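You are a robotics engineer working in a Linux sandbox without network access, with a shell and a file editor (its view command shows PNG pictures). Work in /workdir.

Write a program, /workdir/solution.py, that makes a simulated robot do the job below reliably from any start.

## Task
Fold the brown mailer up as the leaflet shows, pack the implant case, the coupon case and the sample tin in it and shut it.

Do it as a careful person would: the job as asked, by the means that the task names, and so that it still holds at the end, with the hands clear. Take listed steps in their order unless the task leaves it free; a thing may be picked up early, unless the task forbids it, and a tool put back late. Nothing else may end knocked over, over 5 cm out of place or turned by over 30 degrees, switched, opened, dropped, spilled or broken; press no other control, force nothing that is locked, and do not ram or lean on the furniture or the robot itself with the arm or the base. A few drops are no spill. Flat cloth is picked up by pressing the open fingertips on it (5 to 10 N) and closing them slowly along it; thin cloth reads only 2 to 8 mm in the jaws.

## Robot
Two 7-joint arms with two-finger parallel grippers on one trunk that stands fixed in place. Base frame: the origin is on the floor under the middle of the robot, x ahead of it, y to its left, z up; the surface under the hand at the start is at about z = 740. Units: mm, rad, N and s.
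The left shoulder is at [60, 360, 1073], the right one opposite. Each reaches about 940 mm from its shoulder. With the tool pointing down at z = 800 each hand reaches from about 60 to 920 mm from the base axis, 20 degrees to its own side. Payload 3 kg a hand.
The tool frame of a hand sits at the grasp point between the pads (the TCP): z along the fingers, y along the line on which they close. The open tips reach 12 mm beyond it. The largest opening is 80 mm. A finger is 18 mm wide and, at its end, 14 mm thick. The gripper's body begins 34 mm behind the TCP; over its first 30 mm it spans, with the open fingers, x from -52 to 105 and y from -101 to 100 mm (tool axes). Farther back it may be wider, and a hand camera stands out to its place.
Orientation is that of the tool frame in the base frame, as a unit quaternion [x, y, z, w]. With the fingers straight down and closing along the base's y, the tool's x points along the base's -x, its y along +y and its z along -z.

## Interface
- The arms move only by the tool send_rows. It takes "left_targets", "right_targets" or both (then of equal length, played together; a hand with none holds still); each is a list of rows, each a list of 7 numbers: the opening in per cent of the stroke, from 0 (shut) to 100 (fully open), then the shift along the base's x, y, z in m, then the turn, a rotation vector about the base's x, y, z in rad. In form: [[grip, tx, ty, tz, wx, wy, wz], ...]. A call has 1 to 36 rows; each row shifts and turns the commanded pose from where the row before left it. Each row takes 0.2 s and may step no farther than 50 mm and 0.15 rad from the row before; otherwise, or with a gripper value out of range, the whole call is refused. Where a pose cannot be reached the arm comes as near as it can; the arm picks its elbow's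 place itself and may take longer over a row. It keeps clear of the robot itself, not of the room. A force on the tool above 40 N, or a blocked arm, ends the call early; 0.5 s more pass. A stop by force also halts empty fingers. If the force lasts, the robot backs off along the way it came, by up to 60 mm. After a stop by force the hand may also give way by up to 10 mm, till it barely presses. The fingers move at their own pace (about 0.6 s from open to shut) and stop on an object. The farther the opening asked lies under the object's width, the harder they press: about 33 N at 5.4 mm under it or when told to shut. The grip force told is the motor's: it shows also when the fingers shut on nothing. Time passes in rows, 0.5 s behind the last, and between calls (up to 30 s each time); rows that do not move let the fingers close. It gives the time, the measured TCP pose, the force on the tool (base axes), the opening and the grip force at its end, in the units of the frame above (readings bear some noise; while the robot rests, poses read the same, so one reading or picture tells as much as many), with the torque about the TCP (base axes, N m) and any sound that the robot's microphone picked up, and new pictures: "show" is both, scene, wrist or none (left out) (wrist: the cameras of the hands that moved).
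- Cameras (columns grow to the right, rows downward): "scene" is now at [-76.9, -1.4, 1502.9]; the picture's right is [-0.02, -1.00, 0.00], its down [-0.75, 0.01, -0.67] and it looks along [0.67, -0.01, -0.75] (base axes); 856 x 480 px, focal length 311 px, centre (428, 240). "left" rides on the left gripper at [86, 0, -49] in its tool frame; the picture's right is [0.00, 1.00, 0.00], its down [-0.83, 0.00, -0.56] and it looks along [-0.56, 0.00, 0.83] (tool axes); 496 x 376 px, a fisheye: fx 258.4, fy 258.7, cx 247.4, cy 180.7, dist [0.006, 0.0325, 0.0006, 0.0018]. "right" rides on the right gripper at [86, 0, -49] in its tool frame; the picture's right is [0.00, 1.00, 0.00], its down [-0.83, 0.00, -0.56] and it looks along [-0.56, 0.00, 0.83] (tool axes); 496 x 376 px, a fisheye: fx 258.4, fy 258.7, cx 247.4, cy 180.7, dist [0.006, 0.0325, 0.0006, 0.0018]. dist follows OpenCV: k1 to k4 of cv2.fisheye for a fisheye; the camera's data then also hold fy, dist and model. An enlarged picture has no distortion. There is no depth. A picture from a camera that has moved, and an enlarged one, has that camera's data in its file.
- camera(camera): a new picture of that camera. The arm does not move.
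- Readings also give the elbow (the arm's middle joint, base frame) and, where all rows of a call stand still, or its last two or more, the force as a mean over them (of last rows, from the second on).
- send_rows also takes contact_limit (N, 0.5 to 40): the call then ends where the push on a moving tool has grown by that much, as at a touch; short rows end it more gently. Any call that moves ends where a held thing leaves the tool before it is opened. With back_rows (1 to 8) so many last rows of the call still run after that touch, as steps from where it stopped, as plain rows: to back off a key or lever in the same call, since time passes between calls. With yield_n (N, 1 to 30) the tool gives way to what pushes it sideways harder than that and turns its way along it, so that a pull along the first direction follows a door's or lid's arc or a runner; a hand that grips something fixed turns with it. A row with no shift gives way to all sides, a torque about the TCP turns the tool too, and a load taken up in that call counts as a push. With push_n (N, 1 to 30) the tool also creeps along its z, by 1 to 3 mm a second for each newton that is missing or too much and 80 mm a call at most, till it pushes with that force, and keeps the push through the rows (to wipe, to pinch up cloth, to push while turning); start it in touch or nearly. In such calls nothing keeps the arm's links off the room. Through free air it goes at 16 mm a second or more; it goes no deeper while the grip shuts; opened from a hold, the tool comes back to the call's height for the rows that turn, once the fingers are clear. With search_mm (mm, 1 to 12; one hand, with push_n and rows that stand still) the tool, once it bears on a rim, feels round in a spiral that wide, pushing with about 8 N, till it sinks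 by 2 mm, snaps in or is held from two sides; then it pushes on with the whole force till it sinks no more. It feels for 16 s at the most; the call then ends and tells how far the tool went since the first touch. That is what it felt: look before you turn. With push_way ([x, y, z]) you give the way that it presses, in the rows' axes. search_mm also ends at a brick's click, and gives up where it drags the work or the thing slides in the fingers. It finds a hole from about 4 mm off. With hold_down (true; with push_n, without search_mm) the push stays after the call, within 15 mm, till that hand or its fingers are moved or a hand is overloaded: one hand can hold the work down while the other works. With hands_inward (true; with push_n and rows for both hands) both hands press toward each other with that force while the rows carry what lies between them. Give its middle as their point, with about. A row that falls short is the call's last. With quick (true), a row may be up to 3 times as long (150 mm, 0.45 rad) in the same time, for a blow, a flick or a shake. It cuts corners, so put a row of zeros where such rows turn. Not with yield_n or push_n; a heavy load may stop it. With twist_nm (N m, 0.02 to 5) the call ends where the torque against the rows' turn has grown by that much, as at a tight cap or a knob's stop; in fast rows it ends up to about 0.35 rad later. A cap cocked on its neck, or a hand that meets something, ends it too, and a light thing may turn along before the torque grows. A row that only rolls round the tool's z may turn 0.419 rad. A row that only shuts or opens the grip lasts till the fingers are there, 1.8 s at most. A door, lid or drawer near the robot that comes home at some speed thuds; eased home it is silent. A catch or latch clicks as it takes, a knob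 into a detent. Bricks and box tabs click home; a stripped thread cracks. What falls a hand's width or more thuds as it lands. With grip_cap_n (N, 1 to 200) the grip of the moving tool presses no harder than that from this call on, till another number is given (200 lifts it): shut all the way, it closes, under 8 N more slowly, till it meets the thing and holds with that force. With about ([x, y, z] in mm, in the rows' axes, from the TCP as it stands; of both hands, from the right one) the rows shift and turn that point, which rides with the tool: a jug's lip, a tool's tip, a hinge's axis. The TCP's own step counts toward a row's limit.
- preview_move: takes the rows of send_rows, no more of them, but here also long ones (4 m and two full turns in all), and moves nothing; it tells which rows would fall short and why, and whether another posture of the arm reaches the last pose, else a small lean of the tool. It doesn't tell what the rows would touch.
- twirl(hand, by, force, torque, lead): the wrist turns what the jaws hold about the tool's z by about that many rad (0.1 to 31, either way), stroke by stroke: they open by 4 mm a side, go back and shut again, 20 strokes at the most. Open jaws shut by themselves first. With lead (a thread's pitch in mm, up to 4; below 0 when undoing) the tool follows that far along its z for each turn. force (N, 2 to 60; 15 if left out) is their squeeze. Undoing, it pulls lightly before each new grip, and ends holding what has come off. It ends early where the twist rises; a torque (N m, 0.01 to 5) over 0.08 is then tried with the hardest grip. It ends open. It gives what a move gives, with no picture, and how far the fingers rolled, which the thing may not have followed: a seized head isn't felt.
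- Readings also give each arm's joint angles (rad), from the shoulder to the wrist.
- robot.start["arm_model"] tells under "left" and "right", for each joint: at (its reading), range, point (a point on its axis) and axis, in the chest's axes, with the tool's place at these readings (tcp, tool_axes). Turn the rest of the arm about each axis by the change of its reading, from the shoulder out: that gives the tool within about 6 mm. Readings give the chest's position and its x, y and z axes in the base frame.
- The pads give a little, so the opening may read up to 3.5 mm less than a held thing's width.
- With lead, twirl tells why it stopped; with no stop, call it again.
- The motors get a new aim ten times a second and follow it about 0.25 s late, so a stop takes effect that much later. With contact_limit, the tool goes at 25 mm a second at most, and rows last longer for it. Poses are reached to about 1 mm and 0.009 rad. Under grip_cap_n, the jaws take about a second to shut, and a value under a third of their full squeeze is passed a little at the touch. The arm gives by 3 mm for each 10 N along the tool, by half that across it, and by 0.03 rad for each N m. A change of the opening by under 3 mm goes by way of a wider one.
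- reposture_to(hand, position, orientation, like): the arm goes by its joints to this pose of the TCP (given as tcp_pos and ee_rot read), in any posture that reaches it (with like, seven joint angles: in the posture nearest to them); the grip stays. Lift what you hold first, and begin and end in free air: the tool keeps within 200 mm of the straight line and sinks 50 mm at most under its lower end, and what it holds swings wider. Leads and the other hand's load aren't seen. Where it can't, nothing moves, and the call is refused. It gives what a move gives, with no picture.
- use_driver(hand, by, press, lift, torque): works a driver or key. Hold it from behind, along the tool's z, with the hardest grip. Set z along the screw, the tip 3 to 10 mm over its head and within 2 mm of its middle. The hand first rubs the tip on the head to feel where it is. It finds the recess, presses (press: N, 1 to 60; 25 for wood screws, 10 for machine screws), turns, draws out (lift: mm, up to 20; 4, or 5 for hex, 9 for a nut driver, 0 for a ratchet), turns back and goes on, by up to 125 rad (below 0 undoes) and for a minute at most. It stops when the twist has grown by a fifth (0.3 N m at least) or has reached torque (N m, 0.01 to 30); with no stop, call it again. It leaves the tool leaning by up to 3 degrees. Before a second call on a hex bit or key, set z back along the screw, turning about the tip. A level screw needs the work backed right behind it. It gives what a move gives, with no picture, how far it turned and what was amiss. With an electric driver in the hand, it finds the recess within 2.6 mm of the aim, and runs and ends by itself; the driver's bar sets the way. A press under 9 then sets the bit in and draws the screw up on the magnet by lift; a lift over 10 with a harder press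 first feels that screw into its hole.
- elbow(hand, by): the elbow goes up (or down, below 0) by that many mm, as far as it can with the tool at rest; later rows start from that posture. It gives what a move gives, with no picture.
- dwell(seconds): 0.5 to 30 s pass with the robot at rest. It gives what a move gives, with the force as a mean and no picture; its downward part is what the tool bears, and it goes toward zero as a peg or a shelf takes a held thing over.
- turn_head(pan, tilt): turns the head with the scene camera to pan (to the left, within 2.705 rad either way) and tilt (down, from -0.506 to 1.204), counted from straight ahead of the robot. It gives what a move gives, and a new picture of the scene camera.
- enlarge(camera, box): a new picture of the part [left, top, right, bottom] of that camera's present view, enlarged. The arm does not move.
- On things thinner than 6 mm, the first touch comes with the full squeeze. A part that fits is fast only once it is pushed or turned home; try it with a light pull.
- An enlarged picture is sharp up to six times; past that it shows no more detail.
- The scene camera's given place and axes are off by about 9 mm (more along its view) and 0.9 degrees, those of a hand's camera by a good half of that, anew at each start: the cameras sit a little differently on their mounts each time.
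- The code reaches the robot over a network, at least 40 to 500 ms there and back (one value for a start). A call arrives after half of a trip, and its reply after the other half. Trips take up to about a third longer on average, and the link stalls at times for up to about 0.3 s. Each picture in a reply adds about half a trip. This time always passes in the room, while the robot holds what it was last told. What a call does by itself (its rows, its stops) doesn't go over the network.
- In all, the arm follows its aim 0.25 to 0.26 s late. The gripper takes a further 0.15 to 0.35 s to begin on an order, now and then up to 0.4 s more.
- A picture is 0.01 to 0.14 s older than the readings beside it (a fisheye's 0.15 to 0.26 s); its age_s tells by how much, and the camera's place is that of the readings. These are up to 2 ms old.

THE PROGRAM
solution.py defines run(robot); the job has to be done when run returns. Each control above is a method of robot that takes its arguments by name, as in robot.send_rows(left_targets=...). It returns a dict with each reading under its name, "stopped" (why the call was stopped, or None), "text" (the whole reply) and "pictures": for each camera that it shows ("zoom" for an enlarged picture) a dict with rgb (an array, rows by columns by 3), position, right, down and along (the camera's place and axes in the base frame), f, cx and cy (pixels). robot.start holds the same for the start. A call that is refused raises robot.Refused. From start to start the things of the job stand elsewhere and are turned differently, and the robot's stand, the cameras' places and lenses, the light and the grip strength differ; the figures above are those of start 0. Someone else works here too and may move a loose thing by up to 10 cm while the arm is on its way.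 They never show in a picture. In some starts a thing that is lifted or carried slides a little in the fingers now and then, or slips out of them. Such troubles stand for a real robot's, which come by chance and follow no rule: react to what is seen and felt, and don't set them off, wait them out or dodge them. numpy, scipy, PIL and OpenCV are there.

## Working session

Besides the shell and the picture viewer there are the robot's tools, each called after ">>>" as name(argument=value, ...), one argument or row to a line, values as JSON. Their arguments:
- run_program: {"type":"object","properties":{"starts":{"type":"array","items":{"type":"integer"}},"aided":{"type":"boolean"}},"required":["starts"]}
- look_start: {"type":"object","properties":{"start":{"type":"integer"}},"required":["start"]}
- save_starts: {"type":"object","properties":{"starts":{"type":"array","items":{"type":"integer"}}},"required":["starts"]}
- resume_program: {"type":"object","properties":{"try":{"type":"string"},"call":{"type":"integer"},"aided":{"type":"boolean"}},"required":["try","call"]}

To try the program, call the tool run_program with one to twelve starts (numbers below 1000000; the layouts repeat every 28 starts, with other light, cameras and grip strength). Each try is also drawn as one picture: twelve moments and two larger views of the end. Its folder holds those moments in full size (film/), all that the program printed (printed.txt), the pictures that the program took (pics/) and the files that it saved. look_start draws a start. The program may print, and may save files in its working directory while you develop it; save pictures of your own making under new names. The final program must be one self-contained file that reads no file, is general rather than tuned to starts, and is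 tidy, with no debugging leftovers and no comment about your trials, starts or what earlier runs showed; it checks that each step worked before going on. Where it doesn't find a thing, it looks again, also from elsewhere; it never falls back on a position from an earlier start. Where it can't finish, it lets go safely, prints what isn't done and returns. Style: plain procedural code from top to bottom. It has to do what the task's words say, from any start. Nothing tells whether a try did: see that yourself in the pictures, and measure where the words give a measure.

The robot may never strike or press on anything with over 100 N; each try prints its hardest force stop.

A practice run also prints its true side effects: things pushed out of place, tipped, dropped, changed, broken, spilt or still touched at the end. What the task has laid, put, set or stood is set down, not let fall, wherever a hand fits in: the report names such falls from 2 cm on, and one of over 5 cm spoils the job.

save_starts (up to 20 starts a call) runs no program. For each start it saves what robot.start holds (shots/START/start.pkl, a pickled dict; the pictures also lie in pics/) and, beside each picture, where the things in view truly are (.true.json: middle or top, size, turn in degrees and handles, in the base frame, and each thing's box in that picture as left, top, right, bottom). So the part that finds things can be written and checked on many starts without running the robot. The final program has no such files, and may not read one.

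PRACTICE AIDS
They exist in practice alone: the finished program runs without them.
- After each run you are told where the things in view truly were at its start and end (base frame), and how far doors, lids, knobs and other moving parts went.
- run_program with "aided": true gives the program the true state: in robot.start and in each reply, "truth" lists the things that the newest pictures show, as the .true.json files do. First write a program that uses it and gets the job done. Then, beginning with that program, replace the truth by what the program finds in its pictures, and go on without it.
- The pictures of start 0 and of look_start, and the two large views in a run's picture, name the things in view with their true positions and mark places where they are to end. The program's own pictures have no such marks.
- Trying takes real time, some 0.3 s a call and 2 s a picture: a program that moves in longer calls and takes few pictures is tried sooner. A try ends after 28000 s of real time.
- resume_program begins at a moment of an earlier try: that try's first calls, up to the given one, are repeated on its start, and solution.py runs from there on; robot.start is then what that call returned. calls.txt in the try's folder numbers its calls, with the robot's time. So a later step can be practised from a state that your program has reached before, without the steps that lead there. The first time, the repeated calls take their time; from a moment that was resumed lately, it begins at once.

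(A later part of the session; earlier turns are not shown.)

```bash
cd /workdir; cat src/b_vision.py
```

```text
# ---------------------------------------------------------------- the cameras

def take(camera, reply):
    return dict(reply['pictures'][camera], camera='scene' if camera == 'zoom' else camera)


def mounted(picture, fix=None):
    """The camera's true place and axes; fix is its mount's shift (mm) and turn (mrad) in its own axes."""
    fix = S['mount'][picture['camera']] if fix is None else fix
    axes = np.array([picture['right'], picture['down'], picture['along']]).T
    return picture['position'] + axes @ fix[:3], axes @ Rot.from_rotvec(fix[3:] / 1000).as_matrix()


def project(picture, points, fix=None):
    origin, axes = mounted(picture, fix)
    x, y, z = np.moveaxis((points - origin) @ axes, -1, 0)
    scale = 1 / np.maximum(z, 1)
    if picture.get('model') == 'fisheye':
        radius = np.hypot(x, y) + 1e-9
        angle = np.minimum(np.arctan2(radius, z), 1.5)
        scale = angle * np.polyval([*picture['dist'][::-1], 1], angle ** 2) / radius
    return np.stack([picture['cx'] + picture['f'] * x * scale,
                     picture['cy'] + picture.get('fy', picture['f']) * y * scale], -1)


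def sample(image, pixels):
    return cv2.remap(image, pixels.astype(np.float32), None, cv2.INTER_LINEAR)


def close_up(points, margin):
    """An enlarged picture of the scene camera that takes in these points."""
    scene = S['scene']
    size = vec(*scene['rgb'].shape[1::-1])
    pixels = project(scene, np.array(points))
    span = np.ptp(pixels, axis=0) + 2 * margin * scene['f'] / 900
    span = size * min(0.99, max(span / size))
    corner = np.clip((pixels.min(0) + pixels.max(0) - span) / 2, 0, size - span)
    return take('zoom', call('enlarge', camera='scene', box=[int(n) for n in (*corner, *(corner + span))]))


def hand_view(hand, path=()):
    return take(hand, move(hand, list(path) + [(list(path) or [here(hand)])[-1]], show='wrist'))


def tints(picture):
    """How much redder and how much greener than blue each pixel is, against the table's grey."""
    colour = np.log(cv2.GaussianBlur(picture['rgb'].astype(np.float32), (0, 0), 0.7) + 4)
    red, green = colour[..., 0] - colour[..., 2], colour[..., 1] - colour[..., 2]
    pale = colour[..., 1] > np.median(colour[..., 1]) - 0.2
    counts, edges = np.histogram(red[pale], 38, (-0.4, 0.36))
    grey = pale & (np.abs(red - edges[np.convolve(counts, [1, 2, 1], 'same').argmax()] - 0.01) < 0.05)
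    return red - np.median(red[grey]), green - np.median(green[grey])


def brownness(picture):
    """Above 0 where the picture shows card."""
    red, green = tints(picture)
    return np.minimum(red - 0.27, 3 * green - 0.6 * red)


def fill_hull(image, pixels):
    hull = cv2.convexHull(np.round(np.clip(pixels, -9000, 9000) * 8).astype(np.int32))
    cv2.fillConvexPoly(image, hull, 1, shift=3)


def block(xs, ys, zs):
    return np.array([(x, y, z) for x in xs for y in ys for z in zs], float)


def hidden(picture):
    """The pixels that the robot's arms and hands may cover."""
    mask = np.zeros(picture['rgb'].shape[:2], np.uint8)
    ball = block(*[(-1, 0, 1)] * 3)
    ball /= np.maximum(1, np.linalg.norm(ball, axis=1))[:, None]
    for hand in SIDE:
        position, rotation = measured(hand)
        jaw = width(hand) / 2
        parts = [block((-12, 12), (s * (jaw - 3), s * (jaw + 22)), (15,)) for s in (-1, 1)]
        parts = [np.vstack([part, part * (1.2, 1, 0) + (0, np.sign(part[-1, 1]) * 4, -36)]) for part in parts]
        if picture['camera'] != hand:
            parts += [block((-27, 34), (-106, 106), (-110, -31)), block((-58, 0), (-32, 32), (-112, -50)),
                      block((20, 116), (-28, 28), (-112, -26))]
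        parts = [position + rotation.apply(part) for part in parts]
        if picture['camera'] == 'scene':
            points, axes, _, _ = forward(hand, vec(*reading(hand, 'joint angles')))
            back = rotation.apply([0, 0, -1])
            for a, b, radius in ((points[3] + 0.3 * (points[4] - points[3]), points[4], 66), (points[4], position + 207 * back, 66),
                                 ((points[3] + points[4]) / 2 + 40 * axes[5], points[4] + 80 * axes[5], 66),
                                 (position + 250 * back, position + 140 * back, 60)):
                parts.append(np.vstack([a + radius * ball, b + radius * ball]))
        for part in parts:
            fill_hull(mask, project(picture, part))
    return mask > 0


def ground(centre, half, height, pitch=1.0):
    """A level grid of points; rows run along x and columns along y."""
    xs, ys = (np.arange(c - h, c + h, pitch) for c, h in zip(centre, np.broadcast_to(half, 2)))
    return np.stack(np.broadcast_arrays(xs[:, None], ys, TABLE + height), -1)


# ---------------------------------------------------------------- measuring the mailer

def rim_points():
    """Points along each panel's outline, on both faces, and the next point of each."""
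    points, following, start = {}, [], 0
    for name, (_, _, _, outline) in PANELS.items():
        corners = np.array(outline, float)
        loop = np.vstack([np.linspace(a, b, int(np.linalg.norm(b - a) / 5) + 1, endpoint=False)
                          for a, b in zip(corners, np.roll(corners, -1, 0))])
        points[name] = np.vstack([np.c_[loop, np.full(len(loop), depth)] for depth in (0, 3)])
        for _ in range(2):
            following += list(start + np.roll(np.arange(len(loop)), -1))
            start += len(loop)
    return points, np.array(following)


RIMS, FOLLOWING = rim_points()
RIM_ENDS = np.cumsum([len(RIMS[name]) for name in PANELS])[:-1]


def card_points(box):
    """Points on the card's edges. A mailer that is tipped lies on its back wall."""
    points = np.vstack([RIMS[name] @ rotation.T + shift for name, (rotation, shift) in frames(box).items()])
    if box.get('tipped'):
        points = (points - (0, 51.5, 1.5)) @ rodrigues((1, 0, 0), np.radians(box['back'])) + (0, 51.5, 1.5)
    return points @ rodrigues((0, 0, 1), np.radians(box['yaw'])).T + (box['x'], box['y'], TABLE)


def card_pixels(picture, box):
    """The keys 0 to 5 of box, where present, add to the camera's mount."""
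    fix = S['mount'][picture['camera']] + [box.get(k, 0) for k in range(6)]
    return project(picture, card_points(box), fix)


def silhouette(pixels, shape, scale=1.0):
    mask = np.zeros((int(shape[0] * scale), int(shape[1] * scale)), np.uint8)
    for panel in np.split((pixels + 0.5) * scale - 0.5, RIM_ENDS):
        fill_hull(mask, panel)
    return mask


def match_outline(picture, brown, covered, box, reach):
    """Pair points of the model's outline with the nearest border of the card across it."""
    pixels = card_pixels(picture, box)
    along = pixels[FOLLOWING] - pixels
    middle = pixels + along / 2
    normal = along[:, ::-1] * (1, -1) / (np.linalg.norm(along, axis=1)[:, None] + 1e-9)
    model = silhouette(pixels, brown.shape, 3)
    across = sample(model, 3 * (middle[:, None] + normal[:, None] * vec(-2.5, -0.8, 0.8, 2.5)[:, None]) + 1)
    outward = (across[:, 1] > 0) & ~across[:, 2:].any(1)
    inward = (across[:, 2] > 0) & ~across[:, :2].any(1)
    normal[inward] *= -1
    framed = np.all((middle > 6) & (middle < vec(*brown.shape[::-1]) - 7), axis=1)
    index = np.flatnonzero((outward | inward) & framed & (sample(covered, middle[:, None])[:, 0] == 0))
    require(len(index) > 20, 'the mailer is hidden')
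    offsets = np.arange(-reach, reach + 3.01, 0.5)
    rays = middle[index, None] + normal[index, None] * offsets[:, None]
    profile = sample(brown, rays)
    outside = np.lib.stride_tricks.sliding_window_view(profile[:, 1:] <= 0, 6, axis=1).all(2)
    border = (profile[:, :-6] > 0) & outside & (sample(covered, rays[:, :-6]) == 0)
    nearest = np.where(border, np.abs(offsets[:-6]), 999).argmin(1)
    rows = np.flatnonzero(border.any(1))
    inner, outer = profile[rows, nearest[rows]], profile[rows, nearest[rows] + 1]
    found = middle[index[rows]] + normal[index[rows]] * (offsets[nearest[rows]] + 0.5 * inner / (inner - outer))[:, None]
    return index[rows], found, normal[index[rows]], len(index)


def misfit(picture, box, matches):
    index, found, normal, _ = matches
    pixels = card_pixels(picture, box)
    return np.sum(((pixels[index] + pixels[FOLLOWING[index]]) / 2 - found) * normal, axis=1)


def fit_roughly(picture, brown, covered, box, spread):
    """Vary one value at a time until the model covers the card in the picture."""
    card, unseen = (cv2.resize(np.float32(m), None, fx=0.25, fy=0.25, interpolation=cv2.INTER_AREA)
                    for m in (brown > 0, covered))
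    best = dict(box)

    def cost(guess):
        wrong = np.abs(silhouette(card_pixels(picture, guess), brown.shape, 0.25) - card) * (1 - unseen)
        return wrong.sum() + 4 * sum(((guess[k] - box[k]) / spread[k]) ** 2 for k in spread)

    lowest = cost(best)
    for stride in (1.5, 0.8, 0.4, 0.2):
        for key in spread:
            for change in (stride * spread[key], -stride * spread[key]):
                while (trial := cost({**best, key: best[key] + change})) < lowest:
                    best[key], lowest = best[key] + change, trial
    return best


def fit_card(picture, box, spread):
    """Fit the values named in spread. Returns them, the share of the outline that fits, and the matches."""
    brown, covered = brownness(picture), hidden(picture).astype(np.uint8)
    keys, sigma = list(spread), vec(*spread.values())
    start = vec(*(box[k] for k in keys))
    box = fit_roughly(picture, brown, covered, box, spread)
    for reach in (14, 10, 7, 5, 4, 3, 3):
        matches = match_outline(picture, brown, covered, box, reach)
        error = misfit(picture, box, matches)
        slopes = np.stack([(misfit(picture, {**box, k: box[k] + 0.1}, matches) - error) * 10 for k in keys], 1)
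        weight = 0.2 / (1 + (4 * error / reach) ** 2)
        drift = vec(*(box[k] for k in keys)) - start
        change = np.linalg.solve(slopes.T * weight @ slopes + np.diag(sigma ** -2),
                                 -slopes.T @ (weight * error) - drift / sigma ** 2)
        box.update(zip(keys, start + drift + change))
    return box, np.sum(np.abs(misfit(picture, box, matches)) < 1.5) / matches[3], matches


def look(expected=None):
    """Measure the mailer anew; expected gives a guess for the folds that have just been worked."""
    BOX.update(expected or {})
    folds = {k: 12 if k in (expected or {}) else 3 for k in FOLDS if BOX[k] or k in (expected or {})}
    for margin, doubt, tipped in ((35, 1, False), (130, 2.5, False), (130, 2.5, True)):
        picture = close_up(card_points(BOX), margin)
        spread = {'x': 6 * doubt ** 2, 'y': 6 * doubt ** 2, 'yaw': 2.5 * doubt, **{k: s * doubt for k, s in folds.items()}}
        box, share, _ = fit_card(picture, {**BOX, 'tipped': tipped}, spread)
        if share > 0.6:
            BOX.update({key: box[key] for key in spread})
            return picture
    raise Trouble('the mailer does not look as it should')


def find_blank(picture):
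    """Find the flat blank anywhere on the table."""
    grid = ground((550, 0), (450, 600), 2, 4)
    card = (sample(brownness(picture), project(picture, grid)) > 0).astype(np.uint8)
    count, labels, stats, _ = cv2.connectedComponentsWithStats(card)
    require(count > 1 and stats[1:, 4].max() * 16 > 50000, 'no blank is to be seen')
    card = labels == 1 + stats[1:, 4].argmax()
    best = None
    for yaw in range(-270, 90, 4):
        box = {**dict.fromkeys(FOLDS, 0), 'x': 550, 'y': 0, 'yaw': yaw}
        model = silhouette((card_points(box) - grid[0, 0])[:, 1::-1] / 4, card.shape) > 0
        shift = np.argwhere(card).mean(0) - np.argwhere(model).mean(0)
        wrong = np.sum(np.roll(model, np.round(shift).astype(int), (0, 1)) != card)
        if best is None or wrong < best[0]:
            best = wrong, {**box, 'x': 550 + 4 * shift[0], 'y': 4 * shift[1]}
    box, share, _ = fit_card(picture, best[1], {'x': 10, 'y': 10, 'yaw': 3})
    require(share > 0.3, 'the blank is not clearly seen')
    BOX.update(box)


def calibrate():
    """Find how the cameras sit on their mounts from several views of the flat blank."""
    loose = dict(enumerate((6, 6, 6, 10, 10, 10)))
    views = []

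    def add(picture):
        _, share, matches = fit_card(picture, {**BOX, **dict.fromkeys(loose, 0)},
                                     {'x': 12, 'y': 12, 'yaw': 2, **loose})
        require(share > 0.6, 'a view of the blank is unclear')
        views.append((picture, matches))

    for hand, azimuths in (('left', (100, 240)), ('right', (-100,))):
        for azimuth in azimuths:
            place = world(0, 40, 250) + 110 * vec(cos(azimuth), sin(azimuth), 0)
            place[0] = min(place[0], 600)
            travel(hand, pose(place, spin('z', azimuth - 180) * DOWN))
            add(hand_view(hand))
        rest(hand)
    add(close_up(card_points(BOX), 40))
    cameras = list(S['mount'])

    def errors(values):
        mounts = dict(zip(cameras, values[3:].reshape(3, 6)))
        out = [values[3:] / np.tile([4, 4, 4, 8, 8, 8], 3) * 1.5]
        for picture, matches in views:
            change = mounts[picture['camera']] - S['mount'][picture['camera']]
            out.append(misfit(picture, {**dict(zip(('x', 'y', 'yaw'), values)), **dict(enumerate(change))}, matches))
        return np.concatenate(out)

    fit = least_squares(errors, np.r_[BOX['x'], BOX['y'], BOX['yaw'], np.zeros(18)], loss='soft_l1')
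    mounts = fit.x[3:].reshape(3, 6)
    require(np.median(np.abs(fit.fun)) < 0.8 and np.abs(mounts[:, :3]).max() < 25, 'the views do not agree')
    S['mount'] = dict(zip(cameras, mounts))
    BOX.update(zip(('x', 'y', 'yaw'), fit.x))
    return [picture for picture, _ in views]
```

```bash
cd /workdir; cat src/c_items.py; cat src/e_run.py; cat src/hook.py; cat mk
```

```text
# ---------------------------------------------------------------- measuring the table and the things to pack

def find_edge(pictures):
    """The x of the table's near edge, from hand cameras that look down from over the table."""
    found = []
    for picture in pictures:
        origin, _ = mounted(picture)
        grid = ground(((origin[0] + 170) / 2, BOX['y']), ((origin[0] - 170) / 2, 260), 0)
        pixels = project(picture, grid)
        light = sample(picture['rgb'].astype(np.float32).mean(2), pixels)
        card = sample(np.float32((brownness(picture) > 0) | hidden(picture)), pixels) > 0
        spoilt = cv2.dilate(np.uint8(card | (light == 0)), np.ones((15, 15), np.uint8)) > 0
        light = cv2.GaussianBlur(light / np.percentile(light[~spoilt], 90), (0, 0), 1.5)
        ahead = np.roll(light, -5, axis=0)
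        step = np.where(spoilt | (ahead < 0.8), 0, cv2.Sobel(light, cv2.CV_32F, 0, 1) / 8)
        found += list(grid[step.argmax(0), 0, 0][step.max(0) > 0.025])
    require(len(found) > 80, "the table's edge is not seen")
    found = np.array(found)
    crowd = (np.abs(found[:, None] - found) < 3).sum(1)
    return found[np.abs(found - found[crowd.argmax()]) < 3].mean()


def item_colour(picture, name):
    """The pixels that have the colour of a case, or of the red band on the tin's label."""
    red, green = tints(picture)
    if name == 'implant case':
        return (red < -0.35) & (green < -0.05)
    if name == 'coupon case':
        return (green - red > 0.28) & (green > -0.03)
    return (red > 0.12) & (red - green > 0.7 * red)


def fit_case(points, name, origin, level):
    """Fit a case to the points of its colour, laid out at the height of its top."""
    length, breadth, height = ITEMS[name]
    ways = np.c_[cos(np.arange(0, 360, 10)), sin(np.arange(0, 360, 10))]
    reach = (points @ ways.T).max(0)
    shrink = 1 - height / (origin[2] - TABLE - level + height)
    middle, best = (points.min(0) + points.max(0)) / 2, None
    for yaw in range(180):
        top = middle + spin('z', yaw).apply(block((2 - length / 2, length / 2 - 2), (2 - breadth / 2, breadth / 2 - 2), (0,)))[:, :2]
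        corners = np.vstack([top, origin[:2] + (top - origin[:2]) * shrink])
        gap = reach - 2 - (corners @ ways.T).max(0)
        shift = 2 * gap @ ways / len(ways)
        error = np.hypot(np.std(gap - ways @ shift), gap.mean() / 2)
        if best is None or error < best[0]:
            best = error, vec(*(middle + shift), yaw)
    return best


def fit_tin(points, picture, level):
    """The red band lies off the tin's middle; the printed part of the label shows which way."""
    middle, size, yaw = cv2.minAreaRect(points.astype(np.float32))
    if size[0] < size[1]:
        size, yaw = size[::-1], yaw + 90
    light = picture['rgb'].astype(np.float32).mean(2)
    contrast = []
    for side in (-1, 1):
        patch = spin('z', yaw).apply(block(np.arange(-13, 14), side * np.arange(6, 13), (0,))) + (*middle, TABLE + level)
        contrast.append(np.percentile(sample(light, project(picture, patch[None])), 85))
    side = 1 if contrast[1] > contrast[0] else -1
    error = np.hypot(size[0] - 33, size[1] - 7) / 3
    return error, vec(*(middle + side * 8.5 * vec(-sin(yaw), cos(yaw))), yaw)


def find_item(picture, name, centre=(550, 0), half=(400, 640), floor=0):
    """Where a thing lies (x, y, yaw of its length), or None if the picture does not show it whole."""
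    level = floor + ITEMS[name][2]
    grid = ground(centre, half, level)
    mask = np.uint8(sample(np.float32(item_colour(picture, name)), project(picture, grid)) > 0.5)
    count, labels, stats, _ = cv2.connectedComponentsWithStats(cv2.dilate(mask, np.ones((7, 7), np.uint8)))
    fits = []
    for label in range(1, count):
        if 150 < stats[label, 4] < 9000:
            points = grid[(labels == label) & (mask > 0)][:, :2]
            fits.append(fit_tin(points, picture, level) if name == 'sample tin'
                        else fit_case(points, name, mounted(picture)[0], level))
    error, place = min(fits, key=lambda fit: fit[0], default=(99, None))
    return place if error < 3 else None


def survey():
    """Look over the working part of the table and note where the things lie. Returns those seen."""
    picture = close_up([(S['edge'], -560, TABLE), (S['edge'], 560, TABLE), (S['edge'] + 480, 0, TABLE)], 0)
    seen = {name: place for name in ITEMS if name not in S['packed'] and (place := find_item(picture, name)) is not None}
    S['items'].update(seen)
    S['survey'] = picture
    return seen


def locate(name):
    """Find a thing on the table: with the scene camera, else with each hand's camera in turn."""
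    rest_both()
    if name in survey():
        return
    for hand in sorted(SIDE, key=lambda side: SIDE[side] * S['items'].get(name, (0, 0))[1]):
        for x, y in ((170, 430), (170, 200), (380, 400), (380, 150)):
            travel(hand, pose(vec(min(S['edge'] + x, 700), -SIDE[hand] * y, TABLE + 300), DOWN))
            place = find_item(hand_view(hand), name)
            if place is not None:
                S['items'][name] = place
                return
        rest(hand)
    raise Trouble(f'the {name} is not to be seen')


# ---------------------------------------------------------------- handling the things to pack

GRIP_DEPTH = 10         # how far the fingertips reach down a thing's sides


def turn_across(hand, name):
    """The turn from DOWN in which a hand closes across a thing's breadth with the most room."""
    place, shoulder = S['items'][name], S['arm'][hand]['points'][0][:2]
    others = [other[:2] for key, other in S['items'].items() if key != name and key not in S['packed']]
    others += list(card_points(BOX)[::4, :2])
    middle = np.degrees(np.arctan2(*(place[:2] - shoulder)[::-1])) + 45

    def cost(turn):
        camera, *ends = place[:2] + spin('z', turn).apply([(-116, 0, 0), (0, 105, 0), (0, -105, 0)])[:, :2]
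        fingers = [place[:2] + 0.45 * (end - place[:2]) for end in ends]
        return (((turn - middle) / 130) ** 4 + abs(turn) / 300 + max(0, 185 - distances([camera, *ends], shoulder).min()) / 10
                + max(0, 70 - min(distances(others, finger).min() for finger in fingers)) / 10)

    turns = np.arange(0, 360, 30) if name == 'sample tin' else place[2] + vec(0, 180)
    return min((turns - middle + 180) % 360 - 180 + middle, key=cost)


def over_item(hand, name, height):
    place = S['items'][name]
    return pose(vec(*place[:2], TABLE + ITEMS[name][2] + height), spin('z', turn_across(hand, name)) * DOWN, 80)


def lies_under(hand, name, height):
    """Bring the open hand over a thing and tell whether its camera shows the thing where it was."""
    place, over = S['items'][name], over_item(hand, name, height)
    position, rotation = measured(hand)
    near = np.linalg.norm(position - over[0]) < 130 and (rotation * over[1].inv()).magnitude() < 0.8
    seen = find_item(hand_view(hand, paced(20, over) if near else travel(hand, over)), name, place[:2], 170)
    if seen is not None and np.linalg.norm(seen[:2] - place[:2]) < 6 and (
            name == 'sample tin' or abs(sin(seen[2] - place[2])) < 0.1):
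        return True
    if seen is not None:
        S['items'][name] = seen
    elif height > 50:
        locate(name)
    return False


def pick(name):
    """Take a thing by its top and lift it a little. Returns the hand."""
    locate(name)
    for _ in range(8):
        hand = 'left' if S['items'][name][1] > 0 else 'right'
        rest(OTHER[hand])
        if lies_under(hand, name, 55) and lies_under(hand, name, 20):
            if not move(hand, paced(5, over_item(hand, name, TIP - GRIP_DEPTH)), contact_limit=6)['stopped']:
                grip(hand, 0)
                if is_held(hand, name):
                    S['carrying'] = hand
                    carry(name, paced(8, shifted(here(hand), z=25)))
                    return hand
                grip(hand, 80)
        if tip_height(hand) < 55:
            move(hand, lifted(hand, 73))
    raise Trouble(f'the hand did not get hold of the {name}')


def is_held(hand, name):
    return abs(width(hand) - ITEMS[name][1] + 1) < 4


def carry(name, path):
    hand = S['carrying']
    move(hand, path)
    require(is_held(hand, name), f'the {name} is not in the fingers')


def carry_low(name, spot, turn):
    """Carry a thing just over the table to a spot, and turn it there from the way it was picked."""
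    hand = S['carrying']
    position = vec(*spot[:2], S['aim'][hand][0][2])
    turns = np.linspace(turn_across(hand, name), turn, 4)
    carry(name, paced(20, *(pose(position, spin('z', angle) * DOWN) for angle in turns)))


def set_down(hand, goal, play_mm=25):
    """Lower what the hand holds until it bears or the goal is reached, and let go."""
    move(hand, paced(4, goal), contact_limit=4)
    S['carrying'] = None
    grip(hand, width(hand) + play_mm, 3)


def distances(points, place):
    return np.linalg.norm(np.array(points)[:, :2] - place[:2], axis=1)


def free_spot(name, needed):
    """A bare place on the table near a thing, off the ground that is needed and away from the others."""
    picture, place = S['survey'], S['items'][name]
    light = np.log(cv2.GaussianBlur(picture['rgb'].astype(np.float32), (0, 0), 1.5) + 4)
    others = [other for key, other in S['items'].items() if key != name]
    spots = []
    for spot in block(np.arange(max(S['edge'] + 80, 400), 700, 20), np.sign(place[1]) * np.arange(270, 436, 15), (0,)):
        patch = sample(light, project(picture, ground(spot[:2], 55, 0, 4)))
        roughness = max(np.abs(np.diff(patch, axis=axis)).max() for axis in (0, 1))
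        if distances(needed, spot).min() > np.hypot(*ITEMS[name][:2]) / 2 + 35 and distances(others, spot).min() > 115:
            spots.append((np.linalg.norm(spot[:2] - place[:2]) + 3000 * max(0, roughness - 0.06), *spot[:2]))
    require(spots, f'there is no free place for the {name}')
    return min(spots)[1:]


def make_room(needed):
    """Set aside each thing that lies on the ground marked by these points."""
    survey()
    for _ in range(6):
        names = [name for name, place in S['items'].items()
                 if distances(needed, place).min() < np.hypot(*ITEMS[name][:2]) / 2 + 12]
        if not names:
            return
        name = max(names, key=lambda key: abs(S['items'][key][1]))
        hand = pick(name)
        spot, height = free_spot(name, needed), TABLE + ITEMS[name][2] - GRIP_DEPTH + TIP
        carry_low(name, spot, 0)
        carry(name, [pose(vec(*spot, height + 10), DOWN)])
        set_down(hand, pose(vec(*spot, height - 1), DOWN))
        S['items'][name] = vec(*spot, 0)
        rest(hand)
        survey()
    raise Trouble('things still lie in the way')


# ---------------------------------------------------------------- the job

def back_off():
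    """After a step that failed: set down what is carried, take the hands away and measure the mailer."""
    hand, S['carrying'] = S['carrying'], None
    if hand and width(hand) > 30:
        set_down(hand, shifted(here(hand), z=6 - tip_height(hand)), 10)
    rest_both(keep=(('flap', 154), ('flap', 195)))
    if 'edge' in S:
        look()


def attempt(task, step, *arguments):
    """Do a step, and try it again if it does not work."""
    S['task'] = task
    for tries_left in (2, 1, 0):
        try:
            return step(*arguments)
        except (Trouble, S['robot'].Refused) as trouble:
            print(f'Trying to {task}: {trouble}.')
            back_off()
            require(tries_left, str(trouble))


def run(robot):
    S.clear()
    S.update(robot=robot, reply=robot.start, aim={}, carrying=None, items={}, packed=[], holds=dict.fromkeys(SIDE),
             mount={camera: np.zeros(6) for camera in ('scene', *SIDE)})
    BOX.update(dict.fromkeys(FOLDS, 0), x=500, y=0, yaw=-90)
    S['opening'] = {hand: min(80, width(hand)) for hand in SIDE}
    read_arm_models(robot.start)
    for hand in SIDE:
        take_aim_from_readings(hand)
    try:
        attempt('find the blank and the things', measure_room)
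        attempt("slide the blank to the table's edge", slide_to_edge)
        attempt('start the back crease', start_back_wall)
        attempt('fold the front wall', fold_front_wall)
        attempt('raise the back wall', raise_back_wall)
        attempt('fold the back wall', fold_back_wall)
        attempt('slide the mailer in from the edge', slide_to_work_place)
        for hand in SIDE:
            attempt(f'fold the {hand} back ear', fold_back_ear, hand)
            attempt(f'fold the {hand} front ear', fold_front_ear, hand)
        for hand in SIDE:
            attempt(f'start the {hand} wall', start_side_wall, hand)
        attempt('lock the left wall', lock_left_wall)
        attempt('lock the right wall', lock_right_wall)
        for hand in SIDE:
            attempt(f'seat the {hand} wall', seat_side_wall, hand)
        attempt('pack the implant case', pack, 'implant case', -24, 3)
        attempt('pack the coupon case', pack, 'coupon case', 29, 3)
        attempt('pack the sample tin', pack, 'sample tin', -18, 21)
        attempt('shut the lid', shut_lid)
        print('The mailer is folded, packed and shut.')
    except (Trouble, robot.Refused) as trouble:
        print(f"Not done: I could not {S['task']} ({trouble}), nor do the steps after it.")
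        try:
            rest_both()
        except (Trouble, robot.Refused):
            print('A hand could not be taken clear.')


# ======== development hook (not part of the final program)
import pickle, base64, time, copy, traceback
np.set_printoptions(precision=1, suppress=True, linewidth=220)
D = {'n': 0, 'truth': {}, 'k': 0}
NAMES = {'front wall': 'front', 'back wall': 'back', 'lid': 'lid', 'tuck flap': 'tuck'}
for _s in SIDE:
    NAMES.update({_s + ' front ear': _s + ' front ear', _s + ' back ear': _s + ' back ear', _s + ' outer wall': _s + ' wall', _s + ' wall top': _s + ' strip', _s + ' inner wall': _s + ' inner wall', _s + ' lid wing': _s + ' wing'})
def short(k):
    return {'front': 'F', 'back': 'B', 'lid': 'Lid', 'tuck': 'T'}.get(k) or (k if ' ' not in k else {'front ear': 'eF', 'back ear': 'eB', 'wall': 'o', 'strip': 't', 'inner wall': 'i', 'wing': 'w'}[k.split(' ', 1)[1]] + k[0].upper())
def true_box(T):
    out = {}
    for t in T:
        if t['name'] == 'brown mailer': out.update(x=t['centre'][0], y=t['centre'][1], yaw=t['yaw'], tilt=t['tilt'], z=t['centre'][2])
        elif 'now' in t: out[NAMES[t['name'].replace('brown mailer ', '')]] = t['now']
    return out
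def hands():
    if not BOX: return ''
    return ' '.join('|%s %s F%s w%.1f' % (h[0], in_box(measured(h)[0] + measured(h)[1].apply([0, 0, TIP])), force(h), width(h)) for h in SIDE)
def log(*a):
    open('log.txt', 'a').write(' '.join(map(str, a)) + '\n')
_call = call
def call(control, **kw):
    D['n'] += 1
    try: r = _call(control, **kw)
    except S['robot'].Refused as e: log('#%d' % D['n'], control, 'REFUSED', str(e)[:200]); D['n'] -= 0; raise
    import sys
    f = sys._getframe(1)
    while f.f_code.co_name in ('play', 'move', 'grip', 'travel', 'push_down', 'hold_down', 'ease', 'close_up', 'call', 'hand_view', 'carry', 'skim', 'try_move'): f = f.f_back
    extra = [l[:150] for l in r['text'].split('\n') if not any(l.startswith(k) for k in ('clock', 'left_', 'right_', 'chest', 'head pan', 'left joints', 'right joints', 'stops so far'))]
    log('#%d t=%.0f %s:%d %s' % (D['n'], S['reply']['clock'], f.f_code.co_name, f.f_lineno, '' if control == 'send_rows' else control[:6]), hands() if control != 'enlarge' else '', *(['>', extra] if extra and control != 'enlarge' else []))
    if r.get('pictures'):
        D['truth'] = r.get('truth', [])
        pics = {k: dict(p, rgb=cv2.imencode('.png', p['rgb'])[1]) for k, p in r['pictures'].items()}
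        pickle.dump({'pics': pics, 'reply': {k: v for k, v in S['reply'].items() if k != 'pictures'}, 'truth': D['truth'], 'BOX': dict(BOX), 'mount': S['mount'], 'arm': S['arm'], 'who': f.f_code.co_name, 'look': D.get('look'), 'edge': S.get('edge')}, open('view_%03d.pkl' % D['n'], 'wb'))
    return r
def compare(tag=''):
    T = true_box(D['truth'])
    if 'x' not in T: log('    ', tag, 'seen', {short(k): round(float(v), 1) for k, v in BOX.items() if v}); return
    e = in_box(vec(T['x'], T['y'], TABLE))
    log('    ', tag, 'at %.0f %.0f %.0f err u%.1f v%.1f yaw%.1f' % (BOX['x'], BOX['y'], BOX['yaw'], e[0], e[1], T['yaw'] - BOX['yaw']), 'tilt%s' % T['tilt'] if T['tilt'] else '',
        ' '.join('%s=%.0f/%.0f' % (short(k), T[k], BOX[k]) for k in FOLDS if k in T and (abs(T[k]) > 2.5 or abs(BOX[k]) > 2.5)))
_fit_card = fit_card
def fit_card(*a):
    out = _fit_card(*a); D['share'] = out[1], out[2][3]; return out
_look = look
def look(*a, **k):
    D['look'] = a
    try: return _look(*a, **k)
    finally: compare('share %.2f/%d' % D.get('share', (0, 0))); D['look'] = None
def spy(tag=''):
    close_up(card_points(BOX), 60); T = true_box(D['truth'])
    log('     SPY', tag, ' '.join('%s=%.0f' % (short(k), T[k]) for k in FOLDS if abs(T.get(k, 0)) > 2.5), *([in_box(vec(T['x'], T['y'], T['z'])), 'yaw', T['yaw'], 'tilt', T['tilt']] if 'x' in T else []))
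def checkpoint(k, task):
    state = {'S': {a: v for a, v in S.items() if a not in ('robot', 'reply', 'survey')}, 'BOX': dict(BOX), 'n': D['n'], 'task': task}
    if 'scene' in S: state['S']['scene'] = dict(S['scene'], rgb=S['scene']['rgb'].shape)
    state['S']['aim'] = {h: (p, R.as_quat()) for h, (p, R) in S['aim'].items()}
    pickle.dump(state, open('state_%02d.pkl' % k, 'wb')); log('== step', k, task, 'call', D['n'], 'real %.0f' % (time.time() - D['t0']))
def restore(blob):
    state = pickle.loads(base64.b64decode(blob)); S.update(state['S']); BOX.update(state['BOX']); D['n'] = state['n']
    S['scene']['rgb'] = np.zeros(S['scene']['rgb'], np.uint8)
    S['aim'] = {h: (p, Rot.from_quat(q)) for h, (p, q) in S['aim'].items()}
D['t0'] = time.time()
_attempt, _read_arm_models, _find_item, _require = attempt, read_arm_models, find_item, require
def read_arm_models(start):
    if 'blob' not in D: _read_arm_models(start)
def require(c, text):
    if not c: log('  !!', text)
    _require(c, text)
def find_item(picture, name, *a):
    r = _find_item(picture, name, *a); t = [t for t in D['truth'] if t['name'] == name]
    log('     item', name, r, *([t[0]['centre'], t[0]['yaw'], t[0]['tilt']] if t else []))
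    return r
def attempt(task, step, *a):
    D['k'] += 1
    if D['k'] < D.get('from', 0): return
    if D['k'] == D.get('from'): restore(D['blob'])
    checkpoint(D['k'], task)
    if D['k'] > D['stop']: S['task'] = task; raise Trouble('dev stop')
    try: return _attempt(task, step, *a)
    except (Trouble, S['robot'].Refused): raise
    except Exception: log(traceback.format_exc()); raise
#!/bin/sh
cd /workdir; A="$*" python3 - < mk.py
```

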